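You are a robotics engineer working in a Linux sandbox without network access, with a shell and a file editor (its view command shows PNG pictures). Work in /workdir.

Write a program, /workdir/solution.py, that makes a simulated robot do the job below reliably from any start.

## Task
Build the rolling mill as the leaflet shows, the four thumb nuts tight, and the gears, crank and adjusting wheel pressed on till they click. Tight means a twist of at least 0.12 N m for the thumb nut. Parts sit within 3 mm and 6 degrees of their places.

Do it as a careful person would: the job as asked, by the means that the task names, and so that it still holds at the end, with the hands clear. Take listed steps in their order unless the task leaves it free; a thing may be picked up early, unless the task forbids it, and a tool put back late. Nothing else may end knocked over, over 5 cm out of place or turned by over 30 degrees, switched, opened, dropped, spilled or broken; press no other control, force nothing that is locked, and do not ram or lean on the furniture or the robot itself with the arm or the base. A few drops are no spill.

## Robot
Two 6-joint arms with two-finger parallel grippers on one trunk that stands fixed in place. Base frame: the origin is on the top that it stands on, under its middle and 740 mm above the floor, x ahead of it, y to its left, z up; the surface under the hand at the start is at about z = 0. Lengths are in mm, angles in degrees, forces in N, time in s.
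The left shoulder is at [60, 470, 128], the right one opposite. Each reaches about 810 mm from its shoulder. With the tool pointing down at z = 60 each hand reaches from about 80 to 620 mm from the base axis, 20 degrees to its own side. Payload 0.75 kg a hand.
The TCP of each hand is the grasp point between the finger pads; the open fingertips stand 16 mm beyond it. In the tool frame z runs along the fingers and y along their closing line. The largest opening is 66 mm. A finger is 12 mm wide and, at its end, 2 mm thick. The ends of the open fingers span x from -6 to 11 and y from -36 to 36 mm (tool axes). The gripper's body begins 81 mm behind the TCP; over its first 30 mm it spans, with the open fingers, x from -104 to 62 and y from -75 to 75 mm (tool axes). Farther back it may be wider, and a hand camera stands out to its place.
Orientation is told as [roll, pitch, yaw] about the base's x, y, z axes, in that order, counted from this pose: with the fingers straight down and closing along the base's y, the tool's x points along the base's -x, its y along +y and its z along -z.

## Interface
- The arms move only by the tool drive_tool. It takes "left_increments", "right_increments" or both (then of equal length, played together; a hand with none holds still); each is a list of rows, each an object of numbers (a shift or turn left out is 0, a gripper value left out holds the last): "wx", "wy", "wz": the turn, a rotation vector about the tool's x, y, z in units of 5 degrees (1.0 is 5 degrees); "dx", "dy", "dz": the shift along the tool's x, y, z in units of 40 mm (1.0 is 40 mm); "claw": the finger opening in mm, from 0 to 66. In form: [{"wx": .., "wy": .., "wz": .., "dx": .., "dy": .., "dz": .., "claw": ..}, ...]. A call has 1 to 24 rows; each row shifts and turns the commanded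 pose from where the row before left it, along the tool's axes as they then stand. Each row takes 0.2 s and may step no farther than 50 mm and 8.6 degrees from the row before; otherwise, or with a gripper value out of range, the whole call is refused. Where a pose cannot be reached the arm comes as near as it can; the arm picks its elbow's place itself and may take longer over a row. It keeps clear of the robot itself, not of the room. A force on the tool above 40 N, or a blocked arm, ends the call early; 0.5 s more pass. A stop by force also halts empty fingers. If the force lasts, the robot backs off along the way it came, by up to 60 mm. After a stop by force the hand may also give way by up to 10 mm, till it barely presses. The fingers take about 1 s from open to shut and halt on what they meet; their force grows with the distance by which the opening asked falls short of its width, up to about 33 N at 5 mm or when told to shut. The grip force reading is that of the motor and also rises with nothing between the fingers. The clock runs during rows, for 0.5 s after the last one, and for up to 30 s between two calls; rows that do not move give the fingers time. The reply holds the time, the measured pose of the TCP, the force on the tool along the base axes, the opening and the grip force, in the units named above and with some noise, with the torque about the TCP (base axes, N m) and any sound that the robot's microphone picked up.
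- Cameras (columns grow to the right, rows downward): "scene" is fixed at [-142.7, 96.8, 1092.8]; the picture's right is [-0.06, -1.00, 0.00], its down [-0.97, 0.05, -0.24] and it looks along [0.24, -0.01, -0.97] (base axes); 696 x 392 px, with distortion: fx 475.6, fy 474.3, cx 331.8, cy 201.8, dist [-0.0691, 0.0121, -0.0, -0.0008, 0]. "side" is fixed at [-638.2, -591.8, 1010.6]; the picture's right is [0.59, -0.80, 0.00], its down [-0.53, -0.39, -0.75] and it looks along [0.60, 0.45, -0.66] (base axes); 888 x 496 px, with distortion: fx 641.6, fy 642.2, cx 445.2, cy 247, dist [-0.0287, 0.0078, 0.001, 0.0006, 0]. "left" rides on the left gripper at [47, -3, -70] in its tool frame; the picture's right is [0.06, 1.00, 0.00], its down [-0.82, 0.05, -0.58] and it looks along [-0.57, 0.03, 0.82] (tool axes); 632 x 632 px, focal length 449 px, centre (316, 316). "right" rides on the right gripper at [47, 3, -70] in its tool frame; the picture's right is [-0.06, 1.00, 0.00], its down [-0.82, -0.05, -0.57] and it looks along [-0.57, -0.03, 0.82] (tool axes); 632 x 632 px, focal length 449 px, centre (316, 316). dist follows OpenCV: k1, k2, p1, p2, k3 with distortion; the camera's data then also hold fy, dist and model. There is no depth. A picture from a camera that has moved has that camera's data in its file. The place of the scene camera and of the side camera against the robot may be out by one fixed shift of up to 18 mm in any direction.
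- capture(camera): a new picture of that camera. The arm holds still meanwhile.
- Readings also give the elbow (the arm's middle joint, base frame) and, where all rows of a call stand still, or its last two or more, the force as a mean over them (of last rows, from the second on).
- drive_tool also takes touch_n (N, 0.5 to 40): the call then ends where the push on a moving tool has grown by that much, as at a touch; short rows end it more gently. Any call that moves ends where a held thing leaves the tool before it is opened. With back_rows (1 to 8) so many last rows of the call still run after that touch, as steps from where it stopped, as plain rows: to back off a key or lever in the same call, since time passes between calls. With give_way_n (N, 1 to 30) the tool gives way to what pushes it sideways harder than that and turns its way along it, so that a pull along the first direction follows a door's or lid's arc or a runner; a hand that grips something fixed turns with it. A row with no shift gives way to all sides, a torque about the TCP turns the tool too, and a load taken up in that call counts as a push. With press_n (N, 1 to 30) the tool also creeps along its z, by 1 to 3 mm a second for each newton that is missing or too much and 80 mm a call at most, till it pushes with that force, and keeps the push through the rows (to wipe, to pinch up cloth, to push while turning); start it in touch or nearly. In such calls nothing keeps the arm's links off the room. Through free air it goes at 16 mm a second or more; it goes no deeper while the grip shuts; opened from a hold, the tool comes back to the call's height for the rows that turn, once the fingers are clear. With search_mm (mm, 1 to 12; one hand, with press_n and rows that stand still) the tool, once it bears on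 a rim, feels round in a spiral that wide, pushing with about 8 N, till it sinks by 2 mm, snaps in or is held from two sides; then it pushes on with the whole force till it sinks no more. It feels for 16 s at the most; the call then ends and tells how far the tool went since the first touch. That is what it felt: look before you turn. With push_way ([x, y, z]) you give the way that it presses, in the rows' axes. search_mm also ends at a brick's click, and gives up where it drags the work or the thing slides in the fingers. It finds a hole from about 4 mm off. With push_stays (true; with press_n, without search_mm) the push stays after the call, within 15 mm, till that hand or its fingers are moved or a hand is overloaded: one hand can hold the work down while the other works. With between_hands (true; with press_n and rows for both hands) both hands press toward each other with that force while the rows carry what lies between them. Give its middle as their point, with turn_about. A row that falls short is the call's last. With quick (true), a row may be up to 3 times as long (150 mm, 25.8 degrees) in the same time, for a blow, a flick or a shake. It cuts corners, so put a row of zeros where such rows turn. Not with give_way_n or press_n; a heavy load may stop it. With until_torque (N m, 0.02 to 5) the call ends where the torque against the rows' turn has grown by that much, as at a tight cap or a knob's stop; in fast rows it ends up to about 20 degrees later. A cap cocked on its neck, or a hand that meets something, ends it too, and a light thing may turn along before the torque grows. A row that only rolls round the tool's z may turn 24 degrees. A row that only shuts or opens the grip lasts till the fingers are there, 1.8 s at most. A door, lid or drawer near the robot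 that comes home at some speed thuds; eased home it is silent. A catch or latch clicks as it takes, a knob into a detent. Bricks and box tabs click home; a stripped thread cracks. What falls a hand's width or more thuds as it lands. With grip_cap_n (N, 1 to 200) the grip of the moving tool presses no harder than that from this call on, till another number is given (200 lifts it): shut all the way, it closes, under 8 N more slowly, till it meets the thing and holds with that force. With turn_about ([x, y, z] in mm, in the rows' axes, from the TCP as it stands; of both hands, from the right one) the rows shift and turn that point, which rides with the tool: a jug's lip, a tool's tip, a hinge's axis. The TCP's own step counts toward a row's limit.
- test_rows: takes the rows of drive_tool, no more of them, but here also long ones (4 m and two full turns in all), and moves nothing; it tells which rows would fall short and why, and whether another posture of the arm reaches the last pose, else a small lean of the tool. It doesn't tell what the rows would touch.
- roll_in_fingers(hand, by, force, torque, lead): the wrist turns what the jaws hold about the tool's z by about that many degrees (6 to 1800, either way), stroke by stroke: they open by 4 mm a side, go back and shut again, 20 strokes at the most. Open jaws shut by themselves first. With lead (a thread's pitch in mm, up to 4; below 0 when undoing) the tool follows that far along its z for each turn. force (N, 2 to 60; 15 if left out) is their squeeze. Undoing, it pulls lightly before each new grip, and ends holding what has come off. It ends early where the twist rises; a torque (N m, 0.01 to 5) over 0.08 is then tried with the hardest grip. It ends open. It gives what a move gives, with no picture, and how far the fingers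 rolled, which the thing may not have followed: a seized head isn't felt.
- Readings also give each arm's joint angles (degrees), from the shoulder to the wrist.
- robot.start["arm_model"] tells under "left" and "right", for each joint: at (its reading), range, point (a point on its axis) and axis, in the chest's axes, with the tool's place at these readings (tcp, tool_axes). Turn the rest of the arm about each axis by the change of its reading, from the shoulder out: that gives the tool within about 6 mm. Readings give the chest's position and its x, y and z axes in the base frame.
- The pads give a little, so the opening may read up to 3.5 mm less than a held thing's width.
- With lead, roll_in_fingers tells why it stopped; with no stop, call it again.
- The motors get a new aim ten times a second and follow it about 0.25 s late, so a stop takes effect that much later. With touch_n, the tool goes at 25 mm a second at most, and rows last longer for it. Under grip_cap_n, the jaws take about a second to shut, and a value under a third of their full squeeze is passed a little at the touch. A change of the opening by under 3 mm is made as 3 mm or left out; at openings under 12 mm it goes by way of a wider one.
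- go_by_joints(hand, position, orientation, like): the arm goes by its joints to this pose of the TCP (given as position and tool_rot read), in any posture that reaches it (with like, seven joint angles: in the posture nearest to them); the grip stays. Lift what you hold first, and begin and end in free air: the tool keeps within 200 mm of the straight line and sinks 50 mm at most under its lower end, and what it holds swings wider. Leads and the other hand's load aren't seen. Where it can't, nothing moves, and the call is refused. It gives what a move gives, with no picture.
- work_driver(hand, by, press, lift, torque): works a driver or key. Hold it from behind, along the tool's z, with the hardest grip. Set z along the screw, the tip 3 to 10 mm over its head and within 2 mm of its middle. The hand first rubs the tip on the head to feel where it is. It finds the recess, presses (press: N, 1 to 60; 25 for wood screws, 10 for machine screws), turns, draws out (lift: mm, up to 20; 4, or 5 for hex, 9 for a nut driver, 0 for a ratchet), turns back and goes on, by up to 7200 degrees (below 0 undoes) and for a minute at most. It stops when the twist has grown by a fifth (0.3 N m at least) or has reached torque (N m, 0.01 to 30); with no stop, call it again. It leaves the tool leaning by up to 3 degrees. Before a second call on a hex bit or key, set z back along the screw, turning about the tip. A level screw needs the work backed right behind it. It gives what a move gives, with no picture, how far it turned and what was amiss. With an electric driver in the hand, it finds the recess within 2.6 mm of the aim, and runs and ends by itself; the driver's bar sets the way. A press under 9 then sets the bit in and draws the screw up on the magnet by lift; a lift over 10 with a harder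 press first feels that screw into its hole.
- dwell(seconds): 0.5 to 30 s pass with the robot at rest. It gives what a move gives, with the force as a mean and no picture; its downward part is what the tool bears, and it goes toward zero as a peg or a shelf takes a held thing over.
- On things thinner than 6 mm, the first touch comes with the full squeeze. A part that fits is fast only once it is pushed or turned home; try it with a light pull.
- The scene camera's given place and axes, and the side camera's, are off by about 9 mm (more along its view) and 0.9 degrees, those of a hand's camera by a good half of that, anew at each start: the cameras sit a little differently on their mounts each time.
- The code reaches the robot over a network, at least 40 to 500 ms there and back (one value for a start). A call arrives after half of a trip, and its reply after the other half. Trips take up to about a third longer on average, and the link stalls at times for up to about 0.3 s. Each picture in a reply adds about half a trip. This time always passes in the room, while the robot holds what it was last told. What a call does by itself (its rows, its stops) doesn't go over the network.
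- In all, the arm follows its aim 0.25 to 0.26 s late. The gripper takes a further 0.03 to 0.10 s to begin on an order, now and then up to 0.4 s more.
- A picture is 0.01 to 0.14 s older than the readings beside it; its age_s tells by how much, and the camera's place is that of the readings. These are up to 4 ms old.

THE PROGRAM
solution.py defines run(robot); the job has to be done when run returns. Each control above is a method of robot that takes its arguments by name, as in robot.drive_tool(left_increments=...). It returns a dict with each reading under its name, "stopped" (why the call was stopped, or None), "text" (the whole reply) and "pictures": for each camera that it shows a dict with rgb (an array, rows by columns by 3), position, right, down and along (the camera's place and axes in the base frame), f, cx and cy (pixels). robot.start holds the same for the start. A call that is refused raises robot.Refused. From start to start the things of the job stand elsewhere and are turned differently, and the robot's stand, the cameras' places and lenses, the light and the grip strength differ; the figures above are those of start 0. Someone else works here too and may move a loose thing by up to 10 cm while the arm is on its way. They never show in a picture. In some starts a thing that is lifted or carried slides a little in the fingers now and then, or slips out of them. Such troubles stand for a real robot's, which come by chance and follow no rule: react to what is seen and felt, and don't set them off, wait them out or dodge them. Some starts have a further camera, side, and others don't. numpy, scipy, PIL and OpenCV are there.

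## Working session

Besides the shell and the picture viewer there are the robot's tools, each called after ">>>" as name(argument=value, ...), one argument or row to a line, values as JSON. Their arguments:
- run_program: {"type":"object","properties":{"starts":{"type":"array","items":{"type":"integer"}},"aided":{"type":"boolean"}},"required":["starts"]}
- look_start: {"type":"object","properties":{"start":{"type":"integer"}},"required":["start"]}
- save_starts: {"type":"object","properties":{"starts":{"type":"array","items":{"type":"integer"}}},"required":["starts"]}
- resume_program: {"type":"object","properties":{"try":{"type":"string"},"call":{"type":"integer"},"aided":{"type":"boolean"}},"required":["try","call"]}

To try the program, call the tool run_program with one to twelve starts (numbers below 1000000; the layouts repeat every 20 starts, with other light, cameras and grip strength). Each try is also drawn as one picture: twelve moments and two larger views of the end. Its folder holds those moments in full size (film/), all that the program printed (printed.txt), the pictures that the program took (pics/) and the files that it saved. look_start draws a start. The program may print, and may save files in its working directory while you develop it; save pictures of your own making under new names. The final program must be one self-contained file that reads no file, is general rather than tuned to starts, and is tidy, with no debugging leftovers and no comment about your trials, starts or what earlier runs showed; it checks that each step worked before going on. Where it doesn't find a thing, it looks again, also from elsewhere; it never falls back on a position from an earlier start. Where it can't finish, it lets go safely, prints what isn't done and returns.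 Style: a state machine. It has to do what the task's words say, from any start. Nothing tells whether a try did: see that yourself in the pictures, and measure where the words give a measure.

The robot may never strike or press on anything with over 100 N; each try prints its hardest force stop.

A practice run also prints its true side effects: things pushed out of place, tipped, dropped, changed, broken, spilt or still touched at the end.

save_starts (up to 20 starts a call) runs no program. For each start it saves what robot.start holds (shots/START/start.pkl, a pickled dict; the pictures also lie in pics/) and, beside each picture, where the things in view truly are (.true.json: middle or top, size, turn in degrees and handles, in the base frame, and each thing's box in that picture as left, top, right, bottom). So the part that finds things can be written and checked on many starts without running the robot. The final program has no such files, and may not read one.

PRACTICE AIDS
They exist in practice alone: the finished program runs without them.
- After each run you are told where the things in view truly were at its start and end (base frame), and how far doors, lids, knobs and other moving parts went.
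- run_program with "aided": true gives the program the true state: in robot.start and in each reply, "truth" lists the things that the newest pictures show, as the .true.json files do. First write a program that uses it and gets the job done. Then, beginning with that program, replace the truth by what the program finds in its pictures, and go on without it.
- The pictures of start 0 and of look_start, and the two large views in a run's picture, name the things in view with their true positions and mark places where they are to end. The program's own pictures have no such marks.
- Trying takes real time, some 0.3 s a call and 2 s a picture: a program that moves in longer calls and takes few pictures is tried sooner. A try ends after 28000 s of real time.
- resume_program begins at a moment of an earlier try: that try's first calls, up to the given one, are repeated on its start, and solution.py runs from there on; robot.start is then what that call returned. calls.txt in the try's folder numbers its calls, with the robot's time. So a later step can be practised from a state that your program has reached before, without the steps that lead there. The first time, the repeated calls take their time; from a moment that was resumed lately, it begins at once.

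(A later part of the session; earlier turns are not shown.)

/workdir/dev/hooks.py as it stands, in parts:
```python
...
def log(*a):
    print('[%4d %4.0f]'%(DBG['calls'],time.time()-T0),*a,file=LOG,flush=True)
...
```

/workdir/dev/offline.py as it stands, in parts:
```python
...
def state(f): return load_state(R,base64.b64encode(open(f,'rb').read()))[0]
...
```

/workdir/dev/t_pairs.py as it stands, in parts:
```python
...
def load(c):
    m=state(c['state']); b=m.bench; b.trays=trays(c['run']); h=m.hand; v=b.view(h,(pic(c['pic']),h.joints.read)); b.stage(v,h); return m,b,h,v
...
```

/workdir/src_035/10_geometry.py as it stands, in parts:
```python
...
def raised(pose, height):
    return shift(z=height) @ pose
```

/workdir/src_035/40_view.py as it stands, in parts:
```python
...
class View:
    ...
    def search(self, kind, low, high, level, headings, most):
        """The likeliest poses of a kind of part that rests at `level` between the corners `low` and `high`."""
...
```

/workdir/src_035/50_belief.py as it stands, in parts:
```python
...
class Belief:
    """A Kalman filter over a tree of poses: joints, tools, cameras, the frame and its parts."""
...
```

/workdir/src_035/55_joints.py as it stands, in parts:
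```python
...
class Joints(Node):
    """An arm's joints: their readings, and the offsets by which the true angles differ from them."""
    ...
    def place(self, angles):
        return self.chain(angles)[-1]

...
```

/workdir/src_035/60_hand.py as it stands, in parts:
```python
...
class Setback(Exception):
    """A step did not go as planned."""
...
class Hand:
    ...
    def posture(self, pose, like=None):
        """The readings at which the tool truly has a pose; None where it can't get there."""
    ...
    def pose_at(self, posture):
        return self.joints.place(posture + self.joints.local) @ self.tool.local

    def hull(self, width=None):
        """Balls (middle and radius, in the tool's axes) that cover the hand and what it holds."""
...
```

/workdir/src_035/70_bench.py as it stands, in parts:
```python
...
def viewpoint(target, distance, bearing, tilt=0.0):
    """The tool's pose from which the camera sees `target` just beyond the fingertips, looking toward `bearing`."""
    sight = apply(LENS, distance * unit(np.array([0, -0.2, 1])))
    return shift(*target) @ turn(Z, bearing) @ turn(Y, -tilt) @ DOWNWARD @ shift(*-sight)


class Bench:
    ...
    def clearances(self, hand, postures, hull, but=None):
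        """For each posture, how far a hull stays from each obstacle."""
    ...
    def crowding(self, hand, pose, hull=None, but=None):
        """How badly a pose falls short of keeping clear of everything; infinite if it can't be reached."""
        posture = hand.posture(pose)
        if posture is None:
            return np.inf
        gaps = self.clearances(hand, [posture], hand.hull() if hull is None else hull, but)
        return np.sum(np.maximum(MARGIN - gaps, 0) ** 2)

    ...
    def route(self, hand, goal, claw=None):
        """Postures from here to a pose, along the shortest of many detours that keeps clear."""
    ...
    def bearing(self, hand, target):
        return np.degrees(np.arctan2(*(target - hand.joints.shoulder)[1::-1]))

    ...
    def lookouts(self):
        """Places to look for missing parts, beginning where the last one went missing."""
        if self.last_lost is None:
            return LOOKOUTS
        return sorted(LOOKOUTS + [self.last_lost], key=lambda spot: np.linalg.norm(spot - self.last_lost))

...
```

View /tmp/a.png

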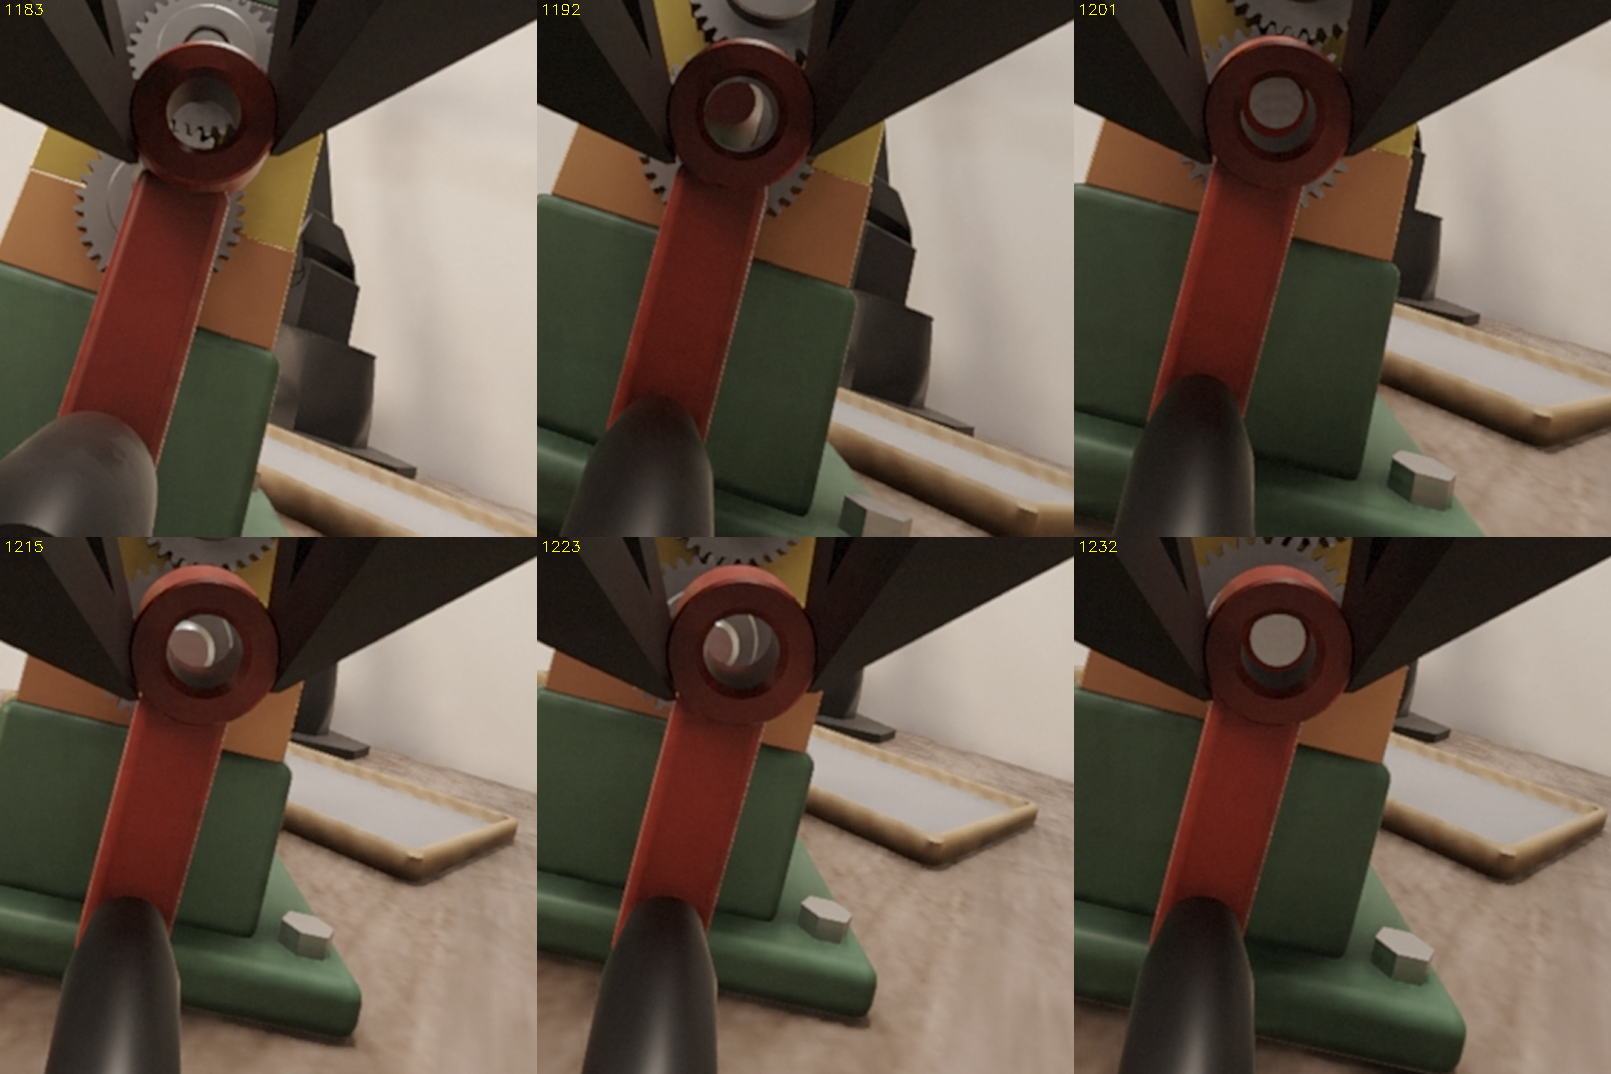

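```bash
cd /workdir; cat > dev/inserts.py <<'E'
import re,sys,glob,numpy as np
pat=sys.argv[1]; kinds=sys.argv[2].split(','); onlybad='-b' in sys.argv
def vec(s): return np.array([float(x) for x in s.split()])
for f in sorted(glob.glob(f'runs/{pat}*/log.txt')):
    L=open(f).read().splitlines(); i=0
    for i,l in enumerate(L):
        m=re.search(r'\[ *(\d+).*== insert (.*) inhand \[(.*)\] off seat \[(.*)\]',l)
        if not m or not any(k in m[2] for k in kinds): continue
        ih,off=vec(m[3]),vec(m[4]); lags=[]; out=[]
        for k in L[i+1:]:
            a=re.search(r'feed lag \[(.*?)\].* F \[(.*)\]',k)
            if a and not out: lags.append((vec(a[1]),np.linalg.norm(vec(a[2].replace(',',' '))))); continue
            a=re.search(r'== (\w+) ',k)
            if 'SETBACK' in k: out.append('SET:'+k.split("Setback(")[-1][5:45]); continue
            if 'heard' in k: out.append('SNAP')
            if a:
                b=re.search(r'inhand \[(.*?)\]',k); c=re.search(r'off seat \[(.*?)\]',k)
                if a[1] in('choose','insert','carry','put_down','search','screw','set_upright') and a[1]!='screw' and out: break
                out.append(a[1]+(' p%.0f'%vec(b[1])[4] if b and not any(' p' in o for o in out) else '')+(' z%.1f'%vec(c[1])[2] if c else ''))
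                if a[1]=='screw': break
        s=' '.join(out)
        if onlybad and 'SET' not in s and 'wriggle' not in s: continue
        print(f[14:16],m[1],m[2][:7],'off %4.1f %4.1f %4.1f p%.0f'%(*off[:3],ih[4]),'| lag xy',*('%.1f,%.1f'%tuple(l[0][:2]) for l in lags[:3]),'z',*('%.0f'%l[0][2] for l in lags[-6:]),'F%.0f'%lags[-1][1] if lags else '','|',s.replace('check','').replace('recover',''))
E
python3 dev/inserts.py 035 gear,crank,wheel
```

```text
82 1253 gear off -0.0  0.1 31.9 p1 | lag xy -0.4,-0.3 -0.2,-0.3 1.1,-0.1 z 0 2 2 F15 | SET:gear is not seen in the fingers')  p1
82 1312 gear off  0.2  0.3 31.3 p1 | lag xy 0.9,0.4 1.4,0.7 z 1 4 F14 | wriggle p1 SET:gear sticks on its shaft') 
82 1349 gear off  0.2  0.6 31.2 p-2 | lag xy 0.3,1.0 1.7,1.7 z 1 4 F16 | wriggle p-2 SET:gear sticks on its shaft') 
82 1371 gear off -0.7  0.3 32.5 p-2 | lag xy 0.1,-0.1 z -0 F15 | wriggle p-3
82 1376 gear off -1.2 -1.6 23.3 p-3 | lag xy -1.3,-1.4 -1.5,-1.7 -1.3,-1.7 z 0 1 4 F28 | wriggle p-5
82 1382 gear off -1.2 -1.5 12.2 p-5 | lag xy -0.9,-1.5 -1.3,-1.6 -1.2,-1.7 z -1 -0 -0 -1 F5 | shift_grip p-5 press z0.7 SNAP release z-0.4 
82 1431 gear off -0.2  0.1 15.1 p-1 | lag xy -0.7,-0.3 -0.1,-0.1 z 1 2 F13 | wriggle p-4
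82 1439 gear off  0.5 -0.3  7.4 p-4 | lag xy 0.5,-0.4 0.7,-0.2 z 2 4 F21 | shift_grip p-5 press z6.5 SET:gear does not click') 
82 1507 gear off -0.5  0.8 13.9 p-0 | lag xy -0.8,0.7 -1.4,0.1 -1.5,0.1 z -0 -0 0 1 2 F11 | shift_grip p-1 press z1.4 SNAP release z0.7 
82 1558 crank off -0.2  0.3 17.8 p-2 | lag xy -1.6,-0.0 -1.3,-0.2 z 0 1 F14 | wriggle p-3
82 1564 crank off -1.1 -0.7  9.3 p-3 | lag xy -0.9,-0.6 z 2 F21 | wriggle p-4 SET:crank sticks on its shaft') 
82 1584 crank off  0.6 -0.6 18.6 p-5 | lag xy 0.8,0.7 1.3,0.9 3.5,1.4 z 1 3 5 F23 | SET:crank is not seen in the fingers')  p-5
82 1622 crank off  0.9 -3.5 17.0 p-7 | lag xy 1.1,0.8 1.2,0.1 1.4,-0.1 z 1 0 4 F18 | wriggle p-8 SET:crank sticks on its shaft') 
82 1696 crank off -0.6  0.1 18.2 p1 | lag xy -0.1,0.0 0.7,-0.2 z 1 3 F15 | wriggle p-1
82 1702 crank off -0.9  0.2  8.9 p-1 | lag xy -0.8,0.2 z 1 F15 | wriggle p-1 SET:crank sticks on its shaft') 
82 1738 crank off -0.0 -0.9 17.4 p0 | lag xy -0.1,-0.0 z 2 F14 | wriggle p-1
82 1744 crank off -1.8  0.5  8.7 p-1 | lag xy -1.7,0.8 -1.7,0.7 -1.8,0.7 z -1 -0 3 F23 | press p-1 z2.5 SNAP release z2.7 
82 1778 adjusti off  0.5  0.6 13.8 p1 | lag xy 0.4,-1.0 0.2,-0.9 -0.9,-0.4 z 6 6 6 9 11 14 F9 | press p1 z1.4 SNAP release z1.1 
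86 1067 gear off -0.3  0.3 31.8 p0 | lag xy 0.1,0.4 0.3,0.8 1.4,-0.2 z -0 1 4 13 F25 | wriggle p-18
86 1075 gear off  2.1 -0.6 17.8 p-18 | lag xy 2.2,-0.5 2.3,-0.5 2.3,-0.4 z 2 4 9 15 F27 | wriggle p-21
86 1083 gear off  0.9 -0.2  9.3 p-21 | lag xy 1.1,-0.2 1.0,-0.2 1.0,-0.5 z 1 3 4 4 4 F11 | shift_grip p-21 press z1.9 SNAP release z0.3 
86 1134 gear off -0.9 -0.2 15.5 p0 | lag xy -0.2,-0.1 0.1,-0.3 0.3,-0.5 z -0 0 -1 2 4 4 F11 | shift_grip p-0 press z1.2 SNAP release z0.0 
86 1187 crank off  0.1  1.0 18.1 p-1 | lag xy 0.8,0.6 0.8,0.8 1.2,1.1 z 0 3 7 12 F19 | wriggle p-10
86 1197 crank off  1.2  0.1  9.3 p-10 | lag xy 1.2,0.2 1.4,0.2 1.4,0.3 z 2 5 8 F23 | wriggle p-20 SET:crank sticks on its shaft') 
86 1227 crank off  0.1  0.3 17.4 p-21 | lag xy 0.9,0.0 1.5,-0.2 1.1,-0.3 z 0 2 1 6 F20 | wriggle p-21 SET:crank sticks on its shaft') 
86 1258 crank off -0.2  0.2 17.8 p-21 | lag xy 0.4,-0.1 0.9,-0.4 0.9,-0.6 z 1 1 1 5 7 F21 | wriggle p-21 SET:crank sticks on its shaft') 
86 1323 crank off  0.1  0.1 18.2 p-1 | lag xy 0.1,0.2 0.1,0.2 0.4,0.3 z 2 2 6 11 F18 | wriggle p-10
86 1333 crank off  1.6 -0.1  9.3 p-10 | lag xy 1.5,-0.1 1.5,-0.0 1.4,0.1 z 2 5 8 F18 | wriggle p-12 SET:crank sticks on its shaft') 
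86 1353 crank off  0.3 -0.0 17.8 p-16 | lag xy 1.0,-0.1 1.1,-0.1 1.3,-0.3 z 1 2 5 9 F20 | wriggle p-28 SET:crank sticks on its shaft') 
89 1033 gear off  0.3  0.5 31.7 p1 | lag xy -0.0,-0.4 0.3,0.3 -0.1,0.8 z 0 0 -1 -0 -1 F6 | shift_grip p0 press z0.5 SNAP release z-1.8 
89 1083 gear off -0.2  0.6 14.2 p0 | lag xy 0.3,0.6 -0.4,0.6 -0.5,0.5 z -0 -0 0 0 0 F8 | shift_grip p0 press z0.7 SNAP release z-1.4 
89 1133 crank off -0.5 -0.1 18.0 p-0 | lag xy -0.3,0.0 -0.6,0.3 -0.9,0.4 z 0 -0 -0 1 3 F19 | press p1 z2.3 SNAP release z0.3 
89 1170 adjusti off -0.8  0.0 11.4 p1 | lag xy -0.4,-0.2 -0.4,-0.3 -0.5,0.2 z 3 6 5 6 9 11 F12 | press p1 z1.3 SNAP release z-0.1 
91 1052 gear off  0.6 -0.4 31.8 p1 | lag xy -0.1,-0.2 -0.8,0.4 -0.8,0.5 z 0 1 1 -1 -0 F5 | shift_grip p0 press z0.6 SNAP release z-1.0 
91 1104 gear off -0.5  0.0 15.2 p-2 | lag xy 0.2,0.4 -0.1,0.4 -0.2,0.4 z -0 0 0 2 1 F10 | shift_grip p-2 press z1.0 SNAP release z-0.3 
91 1154 crank off  0.0  0.9 18.0 p-1 | lag xy -1.0,0.3 -1.1,0.2 -1.1,0.8 z -0 1 1 2 4 7 F18 | press p-1 z2.9 SNAP release z1.3 
91 1210 adjusti off  0.9 -0.2 15.1 p0 | lag xy 0.8,0.6 0.7,0.9 0.2,1.2 z 0 0 4 2 2 F14 | press p0 z1.5 SNAP release z0.1 
93 1110 gear off -0.7  0.1 31.1 p-0 | lag xy -1.5,0.7 -1.4,1.1 -1.6,-0.1 z 0 2 2 1 2 1 F6 | shift_grip p0 press z0.9 SNAP release z-1.3 
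93 1185 gear off -0.5  0.4 15.1 p0 | lag xy -0.2,-0.0 0.5,0.2 -0.1,0.3 z 1 1 1 2 2 F7 | shift_grip p-0 press z0.2 SNAP release z-1.3 
93 1229 crank off -1.0  0.0 18.6 p-0 | lag xy -0.3,1.1 0.7,1.1 0.6,1.4 z 0 0 5 11 F21 | wriggle p-2
93 1237 crank off  1.3  1.3  7.5 p-2 | lag xy 1.4,1.3 1.4,1.6 1.2,1.6 z 2 5 7 F17 | wriggle p-3
93 1248 crank off  1.0  1.4  5.3 p-3 | lag xy 1.1,1.5 0.9,1.6 1.0,1.7 z 2 5 7 F17 | wriggle p-4
93 1257 crank off  0.2  1.7 -0.1 p-4 | lag xy 0.2,1.8 z 3 F13 | press p-3 z1.9 SNAP release z-2.6 
93 1290 adjusti off -0.6  0.6 14.1 p-0 | lag xy -0.0,0.3 0.1,0.1 -0.6,0.0 z 2 4 3 4 3 5 F11 | press p-0 z1.1 SNAP release z0.1 
94 1073 gear off -0.2  0.8 31.4 p0 | lag xy -0.6,-0.1 -0.4,-0.0 -0.4,0.0 z 0 1 0 1 1 2 F6 | shift_grip p-0 press z1.0 SNAP release z-0.1 
94 1126 gear off  0.4 -0.1 14.9 p-0 | lag xy -0.8,0.2 -0.1,-0.1 -0.2,-0.1 z 0 1 0 1 2 F12 | shift_grip p-1 press z1.5 SNAP release z0.2 
94 1181 crank off  0.7  0.3 18.1 p1 | lag xy 0.6,0.0 0.5,0.6 0.7,1.2 z -0 2 7 F15 | wriggle p1
94 1188 crank off -0.5 -0.2  9.1 p1 | lag xy -0.3,0.2 -0.5,0.2 -0.5,0.7 z 1 0 2 5 7 F20 | press p1 z2.9 SNAP release z1.9 
94 1227 adjusti off -0.5  0.0 13.3 p-0 | lag xy -0.4,0.2 -0.3,0.1 -0.0,0.8 z 1 1 4 6 8 11 F7 | press p0 z1.4 SNAP release z0.2 
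96 1121 gear off -0.5  0.2 31.3 p1 | lag xy -0.2,0.7 0.4,0.5 0.9,0.4 z -0 0 0 0 1 2 F8 | shift_grip p1 press z0.7 SNAP release z-2.0 
96 1172 gear off -0.8 -0.1 14.6 p-0 | lag xy 0.9,-0.3 0.8,0.8 1.3,0.4 z 0 1 3 6 F18 | wriggle p-1
96 1180 gear off  2.5 -0.1  5.8 p-1 | lag xy 2.5,0.0 2.4,0.2 z 2 5 F16 | wriggle p-2 SET:gear sticks on its shaft') 
96 1211 gear off  0.2  0.9 15.6 p-22 | lag xy -0.4,0.5 -0.4,0.7 -0.4,1.2 z 0 2 6 F18 | wriggle p-22
96 1217 gear off -1.6  0.2  6.2 p-22 | lag xy -1.5,0.2 -1.3,0.4 -1.4,0.5 z -1 1 4 F17 | wriggle p-23
96 1225 gear off -1.1  0.6  2.6 p-23 | lag xy -1.1,0.6 -1.1,0.7 -1.1,0.5 z 2 5 6 F23 | shift_grip p-21 press z2.0 SNAP release z1.1 
96 1301 crank off -0.6  0.7 17.6 p-2 | lag xy 0.3,-0.2 0.7,0.7 0.9,1.0 z -0 1 6 12 F27 | wriggle p-2
96 1309 crank off -0.4  0.5  3.3 p-2 | lag xy -0.3,0.6 -0.4,0.5 -0.4,0.6 z -1 0 3 5 F20 | press p-2 z2.5 SNAP release z-0.5 
96 1373 adjusti off  0.7  0.6 13.5 p1 | lag xy -0.3,0.5 -1.2,0.1 -0.7,-0.2 z -2 1 3 6 8 11 F13 | press p1 z1.5 SNAP release z0.2 
97 1206 gear off  0.6  0.5 31.8 p0 | lag xy -0.0,-0.3 0.6,-0.4 0.3,-0.5 z 0 -0 0 -1 0 2 F19 | shift_grip p0 press z0.8 SNAP release z-0.4 
97 1264 gear off  0.7 -0.4 14.1 p0 | lag xy 1.1,-0.9 0.7,0.0 -0.1,0.2 z 1 1 1 2 2 F6 | shift_grip p0 press z0.0 SNAP release z-1.4 
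97 1312 crank off  0.1 -0.4 17.2 p0 | lag xy 0.0,0.1 -0.5,0.4 -0.3,0.1 z 1 1 1 2 4 F15 | press p1 z2.2 SNAP release z0.5 
97 1359 adjusti off -1.0 -0.2 16.9 p0 | lag xy -0.5,-0.4 -0.5,-0.5 -0.4,-0.5 z 1 3 6 8 11 13 F11 | press p0 z1.3 SNAP release z0.5 
99 1082 gear off  0.6 -0.4 31.8 p-0 | lag xy -0.3,-0.4 -0.5,-0.5 -0.0,-0.5 z 1 1 0 0 1 1 F4 | shift_grip p-0 press z0.6 SNAP release z-1.6 
99 1134 gear off -0.9 -0.1 15.1 p0 | lag xy 0.5,-0.6 0.9,-0.6 0.4,-0.7 z 0 -0 0 1 1 F4 | shift_grip p-0 press z0.9 SNAP release z-1.8 
99 1201 crank off  0.9  0.5 16.6 p1 | lag xy 2.3,-0.3 2.1,-0.1 3.3,0.4 z 0 2 6 F14 | wriggle p-7
99 1210 crank off  1.7 -0.6  8.8 p-7 | lag xy 1.8,-0.6 z 2 F15 | wriggle p-21
99 1215 crank off  1.7  0.5  4.0 p-21 | lag xy 1.7,0.5 1.7,0.4 z 2 5 F20 | wriggle p-29
99 1220 crank off -1.2  0.1  1.4 p-29 | lag xy -0.7,0.2 -0.5,0.2 z 0 2 F15 | press p-29 z2.6 SNAP release z0.3 
99 1255 adjusti off -0.1 -0.3 14.1 p0 | lag xy 1.0,1.7 0.2,1.6 -0.6,-0.3 z 5 6 5 8 10 12 F11 | press p0 z1.3 SNAP release z-0.1 
```

```bash
cd /workdir; python3 dev/inserts.py 035 nut,block,yoke,roller,bearing -b; awk -F'[][]' '$2+0>=1300' runs/035_start87/log.txt | grep -v "sight" | cut -c1-260 | sed 's/dq \[[^]]*\]//' | head -70
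```

```text
82 160 plain r off -0.4 -0.1 15.7 p-0 | lag xy 0.4,1.2 0.9,1.2 1.2,1.4 z 3 3 5 8 10 13 F12 | release p0 z0.9  SET:plain roller is not home') 
82 874 thumb n off -0.7 -0.0 11.6 p-8 | lag xy -0.7,0.1 -0.8,0.7 z 3 5 F13 | SET:thumb nut is held up on its way in')  p-9
82 1068 thumb n off  0.5  0.8 13.0 p-7 | lag xy 0.1,1.0 -0.3,1.2 z 4 7 F16 | SET:thumb nut is held up on its way in')  p-7
82 1083 thumb n off -0.2  0.9 14.0 p-10 | lag xy -0.4,0.8 -0.5,0.8 z 4 7 F14 | SET:thumb nut is held up on its way in')  p-10
87 154 plain r off  0.5 -0.4 18.1 p1 | lag xy 0.4,0.8 0.1,0.9 -0.2,0.8 z 1 2 4 6 8 11 F13 | release p2 z1.1  SET:plain roller is not home') 
87 411 pressur off -0.2 -0.5 41.6 p-0 | lag xy -1.1,0.6 -0.5,0.4 -0.2,0.4 z -1 2 -0 1 5 8 F14 | SET:pressure block is held up on its way in'  p-0
87 430 pressur off -0.3 -0.4 44.0 p-0 | lag xy -0.5,0.1 -1.1,0.2 -1.2,0.2 z 0 -1 -0 -0 4 8 F16 | SET:pressure block is held up on its way in'  p0
87 768 thumb n off -0.6  0.4  9.2 p-1 | lag xy 0.3,-0.3 0.3,-0.3 0.4,-0.3 z 0 3 5 7 F13 | SET:thumb nut is held up on its way in')  p-9
87 834 thumb n off -0.1  0.2 11.1 p-7 | lag xy -0.1,0.2 -0.2,0.2 z 3 6 F13 | SET:thumb nut is held up on its way in')  p-14
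87 849 thumb n off  0.1 -0.2 12.8 p-16 | lag xy 0.1,-0.2 0.1,-0.3 z 4 6 F16 | SET:thumb nut is held up on its way in')  p-18
87 864 thumb n off  0.2 -0.5 12.9 p-20 | lag xy 0.2,-0.6 z 4 F15 | SET:thumb nut is held up on its way in')  p-22
90 155 plain r off -0.9  0.1 15.6 p-0 | lag xy -1.2,-0.3 -1.0,-0.4 -1.3,-0.2 z 0 2 4 9 11 14 F14 | SET:plain roller is held up on its way in')  p-10
90 193 plain r off  0.5  0.8 22.5 p-10 | lag xy 0.5,0.8 z 4 F15 | SET:plain roller is held up on its way in')  p-9
90 210 plain r off  0.2  0.5 20.9 p-10 | lag xy 0.9,0.0 0.8,0.1 0.6,0.2 z 3 6 10 F13 | SET:plain roller is held up on its way in')  p-10 SET:se is out of the right arm's reach")  SET:se is out of the right arm's reach")  SET:se is out of the right arm's reach")  SET:se is out of the right arm's reach")  SET:se is out of the right arm's reach")  SET:se is out of the right arm's reach") give_up
93 449 yoke off -0.1 -0.5 24.4 p-0 | lag xy 0.1,-1.8 1.6,-2.0 2.2,-2.0 z 0 3 7 18 F17 | SET:yoke is held up on its way in')  p1
96 330 pressur off  0.1  0.2 44.4 p-0 | lag xy 0.9,0.5 1.0,0.4 1.1,0.3 z 3 3 8 20 F13 | SET:pressure block is held up on its way in'  p-0
[1300 3929]    travel r [191.56   6.64 179.53] off [ 0.18  0.18  4.61  0.03 -0.33 -0.19] q [  75.   29.   60.   -4.   93. -144.]
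[1305 3933]    creep r 4 off [-0.1 -0.7 -1.3  0.   0.3 -0.1]
[1306 3936]    grip 0 -> 19.6 33.0 [-1.1 -0.1  4.4]
[1307 3942]   <drive_tool> stopped in row 4 (right hand): the torque grew by the amount asked; the commanded pose is now the measured one
[1307 3942]    roll claw 0 -> -124 T -0.25 w 18.4 F [-0.1 -1.4  0.3] tips [-2.3 -1.4  4.6] nut 0.0 t 2260.1
[1308 3944]    grip 33 -> 33.3 0.0 [-2.4 -1.5  4.5]
[1311 3946]    travel r [191.56   6.63 179.53] off [ 0.53 -1.84  1.42  0.03 -0.15  0.1 ] q [  76.   29.   59.   -4.   93. -143.]
[1316 3951]    creep r 4 off [ 1.   1.1  1.  -0.   0.2  0. ]
[1317 3954]    grip 0 -> 19.7 33.6 [-0.5  0.7  2.5]
[1317 3954] == tighten thumb nut 
[1318 3958]    roll claw 0 -> -139 T 0.18 w 19.6 F [0.4 1.2 0.2] tips [-0.8  0.   2.5] nut -0.1 t 2274.2
[1319 3962]    roll claw 0 -> -135 T 0.15 w 19.4 F [ 0.6  6.4 -0.6] tips [-1.1 -0.4  2.5] nut -0.1 t 2275.5
[1320 3966]    roll claw 0 -> -130 T 0.10 w 19.0 F [0.9 6.6 0.1] tips [-1.5 -0.8  2.7] nut -0.1 t 2276.9
[1321 3970]    roll claw 0 -> -126 T 0.10 w 18.5 F [-1.2  2.6 -0.6] tips [-1.9 -1.3  2.7] nut -0.1 t 2278.2
[1322 3974]    roll claw 0 -> -122 T 0.31 w 18.4 F [-1.   0.6  0. ] tips [-2.2 -1.6  2.7] nut -0.1 t 2279.6
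[1323 3979]    roll claw 0 -> -117 T 0.35 w 18.4 F [-0.2  2.8  0.7] tips [-2.3 -1.3  2.5] nut -0.1 t 2281.0
[1323 3979] == release thumb nut  off seat [ 0.09  0.27 -0.07  0.04 -0.3  -0.  ]
[1324 3981]    grip 31 -> 31.5 0.0 
[1325 3982] == check thumb nut 
[1326 3983]    grip 66 -> 66.0 0.0 
[1327 3984] == choose gear  off seat [ 0.05  0.29 -0.18 -0.09 -0.11 -0.  ]
[1327 3985] == reach gear 
[1329 3990]    travel r [ 120.59 -156.86   94.03] off [-1.71 -1.68  0.29  0.17  0.1  -0.23] q [ 82.   8. 109.  -7.  78. -12.]
[1331 3992]    grip 46 -> 46.1 0.2 
[1333 3994]    creep r 1 off [ 0.3  1.1  0.4 -0.1  0.  -0.1]
[1338 3999]    creep r 4 off [-0.4 -1.1 -0.1  0.1 -0.   0.2]
[1338 3999] == grasp gear 
[1339 4000]    grip 0 -> 31.3 32.7 
[1341 4003] == carry gear inhand [-0.77 -0.09 -0.1  -0.21 -0.33 -0.26]
[1343 4010]   <drive_tool> stopped in row 5 (right hand): the held thing left the tool; the commanded pose is now the measured one
[1343 4010] SETBACK carry gear Setback('the right arm was stopped: stopped in row 5 (right hand): the held thing left the tool; the commanded pose is now the measured one')
[1343 4010] == recover gear inhand [-0.77 -0.09 -0.1  -0.21 -0.33 -0.26]
[1343 4010]   forget gear [208.63 -60.52  78.  ]
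[1344 4010]    grip 32 -> 32.0 0.1 
[1345 4011] == search gear inhand [-0.77 -0.09 -0.1  -0.21 -0.33 -0.26]
[1348 4023]   <drive_tool> stops so far: 1, the hardest at 50 N | stopped in row 5 (right hand): the force on the tool passed its limit at 50 N (the readings are from after the stop); the commanded pose is now the measured one
[1348 4023] SETBACK search gear Setback('the right arm was stopped: stopped in row 5 (right hand): the force on the tool passed its limit at 50 N (the readings are from after the stop); the commanded pose is now the measured one')
[1348 4023] == recover gear inhand [-0.77 -0.09 -0.1  -0.21 -0.33 -0.26]
[1349 4024]   <drive_tool> stops so far: 1, the hardest at 50 N
[1349 4024]    grip 46.9 -> 47.4 0.0 
[1349 4024] == search gear inhand [-0.77 -0.09 -0.1  -0.21 -0.33 -0.26]
[1350 4025]   <go_by_joints> stops so far: 1, the hardest at 50 N
[1351 4031]   <drive_tool> stops so far: 2, the hardest at 50 N | stopped in row 12 (right hand): the force on the tool passed its limit at 47 N (the readings are from after the stop); the commanded pose is now the measured one
[1351 4031] SETBACK search gear Setback('the right arm was stopped: stopped in row 12 (right hand): the force on the tool passed its limit at 47 N (the readings are from after the stop); the commanded pose is now the measured one')
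[1351 4031] == recover gear inhand [-0.77 -0.09 -0.1  -0.21 -0.33 -0.26]
[1352 4031]   <drive_tool> stops so far: 2, the hardest at 50 N
[1352 4031]    grip 56.6 -> 56.6 0.1 
[1352 4031] == search gear inhand [-0.77 -0.09 -0.1  -0.21 -0.33 -0.26]
[1353 4032]   <go_by_joints> stops so far: 2, the hardest at 50 N
[1354 4038]   <drive_tool> stops so far: 3, the hardest at 50 N | stopped in row 12 (right hand): the force on the tool passed its limit at 40 N (the readings are from after the stop); the commanded pose is now the measured one
[1354 4038] SETBACK search gear Setback('the right arm was stopped: stopped in row 12 (right hand): the force on the tool passed its limit at 40 N (the readings are from after the stop); the commanded pose is now the measured one')
[1354 4038] == recover gear inhand [-0.77 -0.09 -0.1  -0.21 -0.33 -0.26]
[1354 4038] == search gear inhand [-0.77 -0.09 -0.1  -0.21 -0.33 -0.26]
[1355 4039]   <go_by_joints> stops so far: 3, the hardest at 50 N
[1356 4045]   <drive_tool> stops so far: 3, the hardest at 50 N
[1356 4045]    travel r [200.9  -56.06 197.36] off [ 8.85 -3.17 -4.98  1.09  1.    1.82] q [ 81.  20.  71. -25.  97. -68.]
[1357 4052]   examine gear at [308.  58.  15.] tilt 64 head -24
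[1358 4058]   <drive_tool> stops so far: 4, the hardest at 50 N | stopped in row 21 (right hand): the arm was blocked; the commanded pose is now the measured one
[1358 4058] SETBACK search gear Setback('the right arm was stopped: stopped in row 21 (right hand): the arm was blocked; the commanded pose is now the measured one')
[1358 4058] == recover gear inhand [-0.77 -0.09 -0.1  -0.21 -0.33 -0.26]
[1358 4058] SETBACK recover gear Setback("a pose is out of the right arm's reach")
[1358 4058] == recover gear inhand [-0.77 -0.09 -0.1  -0.21 -0.33 -0.26]
[1358 4058] SETBACK recover gear Setback("a pose is out of the right arm's reach")
[1358 4058] == recover gear inhand [-0.77 -0.09 -0.1  -0.21 -0.33 -0.26]
[1358 4058] SETBACK recover gear Setback("a pose is out of the right arm's reach")
[1358 4058] == recover gear inhand [-0.77 -0.09 -0.1  -0.21 -0.33 -0.26]
[1358 4058] SETBACK recover gear Setback("a pose is out of the right arm's reach")
[1358 4058] == give_up gear inhand [-0.77 -0.09 -0.1  -0.21 -0.33 -0.26]
[1359 4059]   <drive_tool> stops so far: 4, the hardest at 50 N
[1359 4059]    grip 66 -> 66.0 0.1 
```

View /workdir/runs/035_start87/film.png

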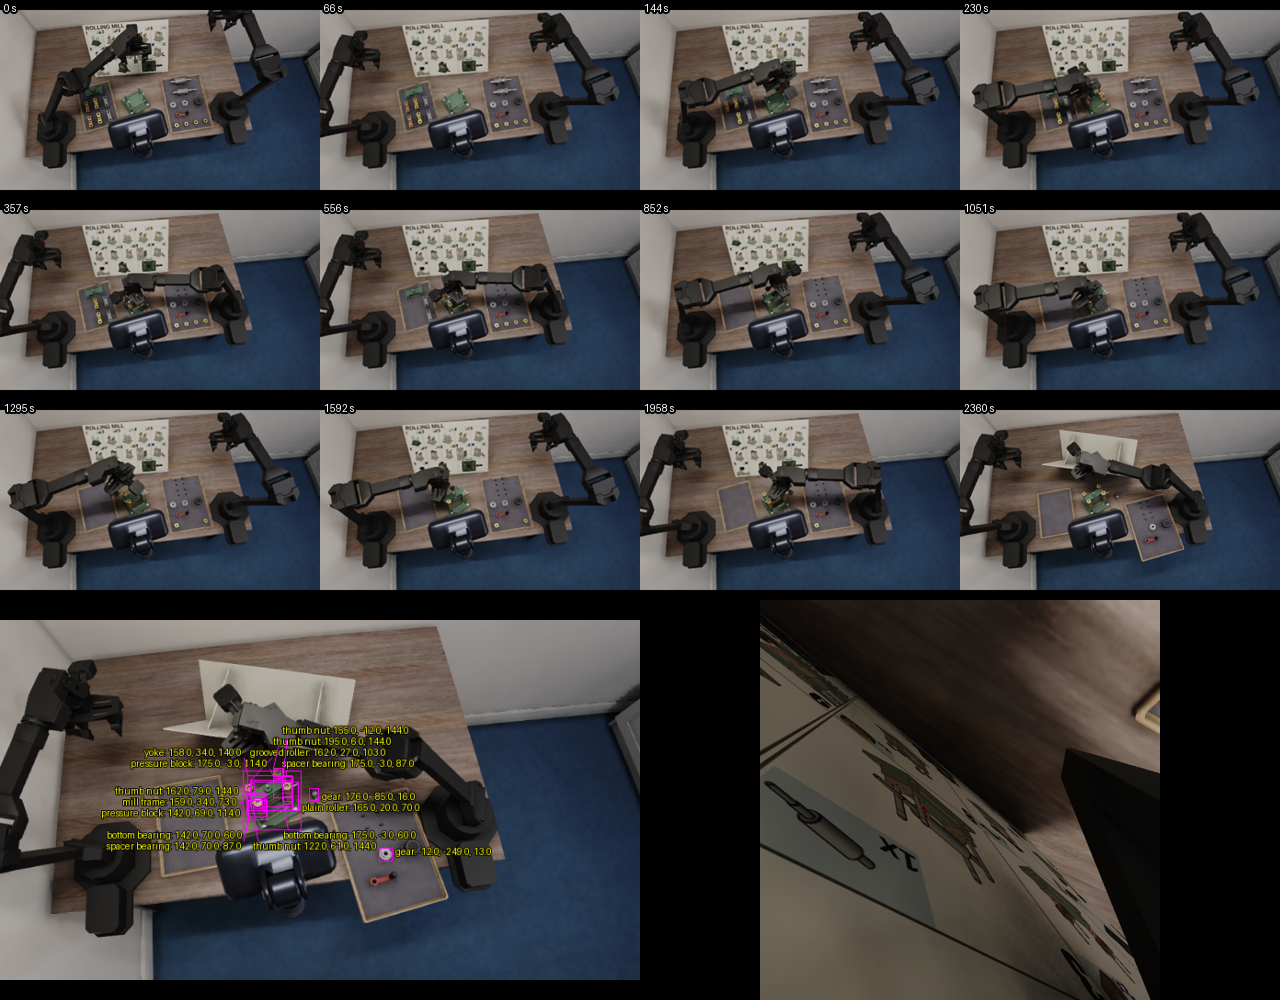

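```bash
cd /workdir; sed -n 1341,1360p runs/035_start87/calls.txt | cut -c1-200; python3 - <<'E'
import glob,pickle
exec(''.join(open(f).read()+'\n\n' for f in sorted(glob.glob('/workdir/src/*.py'))))
np.set_printoptions(precision=0,suppress=True,linewidth=200)
J=Joints(Belief(),1)
for a in pickle.load(open('runs/035_start87/arm.pkl','rb')):
    if a[0]>=1340:
        T=J.place(a[5]); print(a[0],a[2],'read',a[5],'pos',T[:3,3],'z',(T[:3,2]*100),'wanted',a[7],'F',a[8])
E
cat dev/offline.py; ls runs/035_start87/ | tail -30 | tr '\n' ' '; ls runs/035_start87/s13*
```

```text
1341 2306.9 s capture
1342 2313.4 s drive_tool
1343 2315.2 s drive_tool
1344 2316.8 s drive_tool
1345 2318.2 s drive_tool
1346 2319.2 s go_by_joints
1347 2328.0 s drive_tool
1348 2329.7 s drive_tool
1349 2331.1 s drive_tool
1350 2332.1 s go_by_joints
1351 2335.3 s drive_tool
1352 2336.7 s drive_tool
1353 2337.7 s go_by_joints
1354 2341.0 s drive_tool
1355 2342.1 s go_by_joints
1356 2346.5 s drive_tool
1357 2346.8 s capture
1358 2358.4 s drive_tool
1359 2359.7 s drive_tool
1340 grasp read [ 81.  12. 113.  -8.  71. -11.] pos [ 131. -163.   49.] z [  8. -27. -96.] wanted [ 81.  12. 113.  -7.  71. -11.] F [0.0, 0.9, -4.0]
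1343 carry read [ 43.  22. 128. -83. -69.  32.] pos [203. -81.  71.] z [-43.  86. -25.] wanted [ 43.  22. 128. -83. -69.  32.] F [0.1, 0.0, 2.1]
1344 recover read [ 43.  22. 128. -83. -69.  32.] pos [203. -82.  71.] z [-44.  86. -25.] wanted [ 43.  22. 128. -83. -69.  32.] F [0.5, 0.6, -0.4]
1345 recover read [ 39.  20. 130. -88. -71.  34.] pos [ 210. -104.   77.] z [-45.  85. -27.] wanted [ 39.  20. 130. -87. -71.  33.] F [3.1, 3.4, -2.6]
1348 search read [ 62.  25.  54. -31.  86.  14.] pos [399. -60. 265.] z [ 56.  -4. -83.] wanted [ 62.  25.  54. -31.  86.  14.] F [1.8, 5.7, 2.7]
1349 recover read [ 61.  25.  54. -31.  86.  14.] pos [402. -62. 266.] z [ 56.  -5. -82.] wanted [ 62.  25.  54. -31.  86.  14.] F [1.8, 1.9, 2.6]
1351 search read [ 75.  28.  52. -19. 112. -32.] pos [232. -55. 233.] z [ 24. -28. -93.] wanted [ 75.  28.  52. -19. 112. -32.] F [-0.3, -1.9, -0.6]
1352 recover read [ 75.  28.  52. -19. 112. -32.] pos [234. -55. 233.] z [ 24. -28. -93.] wanted [ 75.  28.  52. -19. 112. -32.] F [-0.2, 1.0, 1.3]
1354 search read [ 63.  28.  51.   9. 113.  33.] pos [237. -59. 228.] z [-22. -12. -97.] wanted [ 63.  28.  51.   9. 113.  33.] F [-0.6, -1.8, 0.0]
1356 search read [ 81.  20.  71. -25.  97. -68.] pos [213. -57. 202.] z [ 40. -21. -89.] wanted [ 81.  21.  72. -24.  97. -69.] F [1.1, 3.1, 1.1]
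1358 search read [ 74.  46.  30. -20. 103.  39.] pos [272.  41. 181.] z [ 32.  -8. -94.] wanted [ 74.  46.  30. -20. 103.  39.] F [3.8, 11.0, 7.6]
1359 give_up read [ 74.  46.  30. -19. 103.  39.] pos [267.  42. 180.] z [ 31.  -7. -95.] wanted [ 74.  46.  30. -20. 103.  39.] F [1.3, 6.3, 2.6]
"""offline: load a saved state of a run.  from offline import *"""
import glob,pickle,base64,json,os
os.chdir('/tmp')
exec(''.join(open(f).read()+'\n\n' for f in sorted(glob.glob('/workdir/src/*.py'))))
exec(open('/workdir/dev/hooks.py').read())
class R: start=pickle.load(open('/workdir/shots/0/start.pkl','rb')); Refused=Exception
def state(f): return load_state(R,base64.b64encode(open(f,'rb').read()))[0]
def pic(f):
    d=json.load(open(f[:-4]+'.json')); d['rgb']=cv2.imread(f)[...,::-1].copy(); return d
def captures(run):
    """call number -> picture file, for the captures of a (resumed) run"""
    calls=[int(l.split()[0]) for l in open(run+'/calls.txt') if 'capture' in l]
    pics=sorted(glob.glob(run+'/pics/*.png'),key=lambda f:int(os.path.basename(f).split('_')[0]))
    return dict(zip(calls[::-1],pics[::-1]))
def reading(h,p,like=None):
    pose=shift(*p['position']); pose[:3,:3]=Rotation.from_matrix(np.column_stack([p[w] for w in('right','down','along')])).as_matrix()
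    return h.joints.nearest(pose@inverse(turn(Z,h.joints.sign*LENS_SKEW)@LENS),h.joints.read if like is None else like)
def merged(bench):
    s=Shape(1.7); 
    for t in bench.things:
        if t is bench.frame or (t.built_in and t.kind not in(NUT,GEAR)):
            T=inverse(bench.frame.pose)@t.pose; a=t.kind.shape.table.copy()
            a[:,:3]=apply(T,a[:,:3]); a[:,3:6]=a[:,3:6]@T[:3,:3].T; a[:,6:9]=a[:,6:9]@T[:3,:3].T; a[:,12]+=0 if not s.runs else s.runs[-1][:,12].max()+1
            s.runs.append(a)
    return s
v1061.jpg v1069.jpg v1077.jpg v1089.jpg v1101.jpg v1113.jpg v1124.jpg v1150.jpg v1163.jpg v1176.jpg v1187.jpg v1190.jpg v1194.jpg v1201.jpg v1203.jpg v1207.jpg v1219.jpg v1227.jpg v1239.jpg v1251.jpg v1263.jpg v1275.jpg v1288.jpg v1301.jpg v1312.jpg v1327.jpg v1330.jpg v1334.jpg v1341.jpg v1357.jpg runs/035_start87/s1327_choose.bin
runs/035_start87/s1327_reach.bin
runs/035_start87/s1341_carry.bin
runs/035_start87/s1343_recover.bin
runs/035_start87/s1345_search.bin
runs/035_start87/s1348_recover.bin
runs/035_start87/s1349_search.bin
runs/035_start87/s1351_recover.bin
runs/035_start87/s1352_search.bin
runs/035_start87/s1354_recover.bin
runs/035_start87/s1354_search.bin
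runs/035_start87/s1358_recover.bin
```

```bash
cd /workdir; cat > /tmp/t.py <<'E'
exec(open('/workdir/dev/offline.py').read())
np.set_printoptions(precision=0,suppress=True,linewidth=200)
log=print
m=state('/workdir/runs/035_start87/s1345_search.bin'); b=m.bench; h=m.hand
print(b.last_lost, h.wanted, h.joints.local)
h.wanted=h.posture(raised(h.tool.pose,8),h.joints.read)
spot=b.lookouts()[0]
for swing,distance in itertools.product([0,40,-40,80,-80],(270,330)):
    pose=viewpoint(spot,distance,b.bearing(h,spot)+swing,-22)
    if b.crowding(h,pose)==0: break
print(swing,distance,pose[:3,3],h.posture(pose))
p=b.route(h,pose); c=b.clearances(h,p,h.hull())
for q,cc in zip(p,c): print(q,h.pose_at(q)[:3,3],cc[:5],cc[5:].min().round())
E
python3 /tmp/t.py
```

```text
[209. -61.  10.] [ 39.  20. 130. -88. -71.  34.] [-1. -1. -0.  3. -0. -2.]
0 270 [212. -52. 197.] [ 71.  36.  46.  -3. 121.   2.]
[ 40.  17. 127. -91. -67.  39.] [233. -91. 104.] [933.  57. 171. 213.  25.] 51.0
[ 40.  15. 124. -93. -63.  43.] [246. -82. 113.] [937.  71. 182. 226.  21.] 54.0
[ 41.  14. 121. -95. -60.  47.] [260. -73. 125.] [940.  86. 195. 237.  19.] 63.0
[ 42.  12. 118. -97. -56.  52.] [274. -65. 140.] [945. 103. 211. 247.  19.] 75.0
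[ 42.  11. 116. -99. -52.  56.] [288. -57. 157.] [949. 123. 229. 258.  18.] 81.0
[  43.    9.  113. -101.  -48.   60.] [303. -50. 177.] [953. 144. 242. 268.  19.] 92.0
[  43.    8.  110. -103.  -45.   64.] [317. -43. 200.] [958. 168. 248. 278.  22.] 108.0
[  44.    6.  107. -105.  -41.   68.] [330. -38. 227.] [963. 193. 255. 289.  27.] 128.0
[  45.    7.  104. -101.  -34.   65.] [356. -24. 243.] [957. 206. 264. 301.  28.] 152.0
[ 46.   9. 101. -97. -27.  62.] [381. -14. 258.] [950. 218. 274. 312.  17.] 162.0
[ 47.  10.  98. -93. -20.  59.] [404.  -6. 273.] [944. 230. 286. 323.  17.] 168.0
[ 48.  12.  95. -89. -13.  56.] [426.  -2. 286.] [938. 241. 299. 334.   6.] 177.0
[ 49.  13.  91. -85.  -7.  53.] [445.  -0. 297.] [931. 250. 312. 345.   7.] 187.0
[ 50.  14.  88. -81.   0.  50.] [462.  -1. 305.] [924. 257. 316. 355.  14.] 196.0
[ 51.  16.  85. -77.   7.  47.] [476.  -3. 310.] [918. 263. 313. 366.  19.] 205.0
[ 52.  17.  82. -73.  14.  44.] [487.  -6. 313.] [911. 267. 309. 376.  23.] 212.0
[ 53.  19.  79. -69.  21.  41.] [494. -10. 313.] [904. 269. 305. 385.  26.] 217.0
[ 54.  20.  76. -65.  28.  38.] [499. -14. 310.] [897. 270. 302. 395.  27.] 220.0
[ 55.  21.  72. -61.  34.  35.] [500. -18. 305.] [891. 270. 298. 404.  26.] 220.0
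[ 56.  23.  69. -57.  41.  32.] [497. -22. 298.] [884. 268. 295. 413.  25.] 217.0
[ 57.  24.  66. -53.  48.  29.] [491. -25. 289.] [877. 259. 290. 421.  17.] 212.0
[ 58.  26.  63. -49.  55.  26.] [482. -27. 280.] [870. 248. 286. 429.   6.] 205.0
[ 59.  27.  60. -45.  62.  24.] [469. -28. 269.] [863. 237. 282. 437.  -6.] 196.0
[ 60.  28.  56. -41.  69.  21.] [453. -29. 259.] [857. 227. 277. 444. -12.] 186.0
[ 61.  30.  53. -37.  75.  18.] [434. -29. 250.] [850. 217. 273. 444. -11.] 174.0
[ 62.  31.  50. -33.  82.  15.] [412. -29. 241.] [843. 209. 268. 435.  -9.] 164.0
[ 63.  33.  47. -29.  89.  12.] [388. -29. 235.] [837. 202. 264. 427.   5.] 154.0
[ 64.  34.  44. -25.  96.   9.] [363. -29. 230.] [830. 198. 248. 419.  28.] 147.0
[ 65.  36.  41. -21. 103.   6.] [337. -30. 227.] [824. 197. 230. 412.  50.] 127.0
[ 66.  37.  37. -17. 110.   3.] [310. -32. 227.] [817. 199. 213. 405.  75.] 110.0
[ 67.  37.  39. -14. 112.   3.] [290. -35. 218.] [816. 191. 197. 398.  91.] 93.0
[ 68.  37.  41. -11. 114.   2.] [270. -38. 211.] [815. 184. 182. 390.  97.] 77.0
[ 69.  37.  43.  -9. 116.   2.] [250. -42. 205.] [814. 179. 167. 383. 104.] 63.0
[ 70.  36.  44.  -6. 119.   2.] [231. -47. 201.] [814. 176. 153. 377. 113.] 57.0
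[ 71.  36.  46.  -3. 121.   2.] [212. -52. 197.] [813. 173. 139. 365. 121.] 56.0
```

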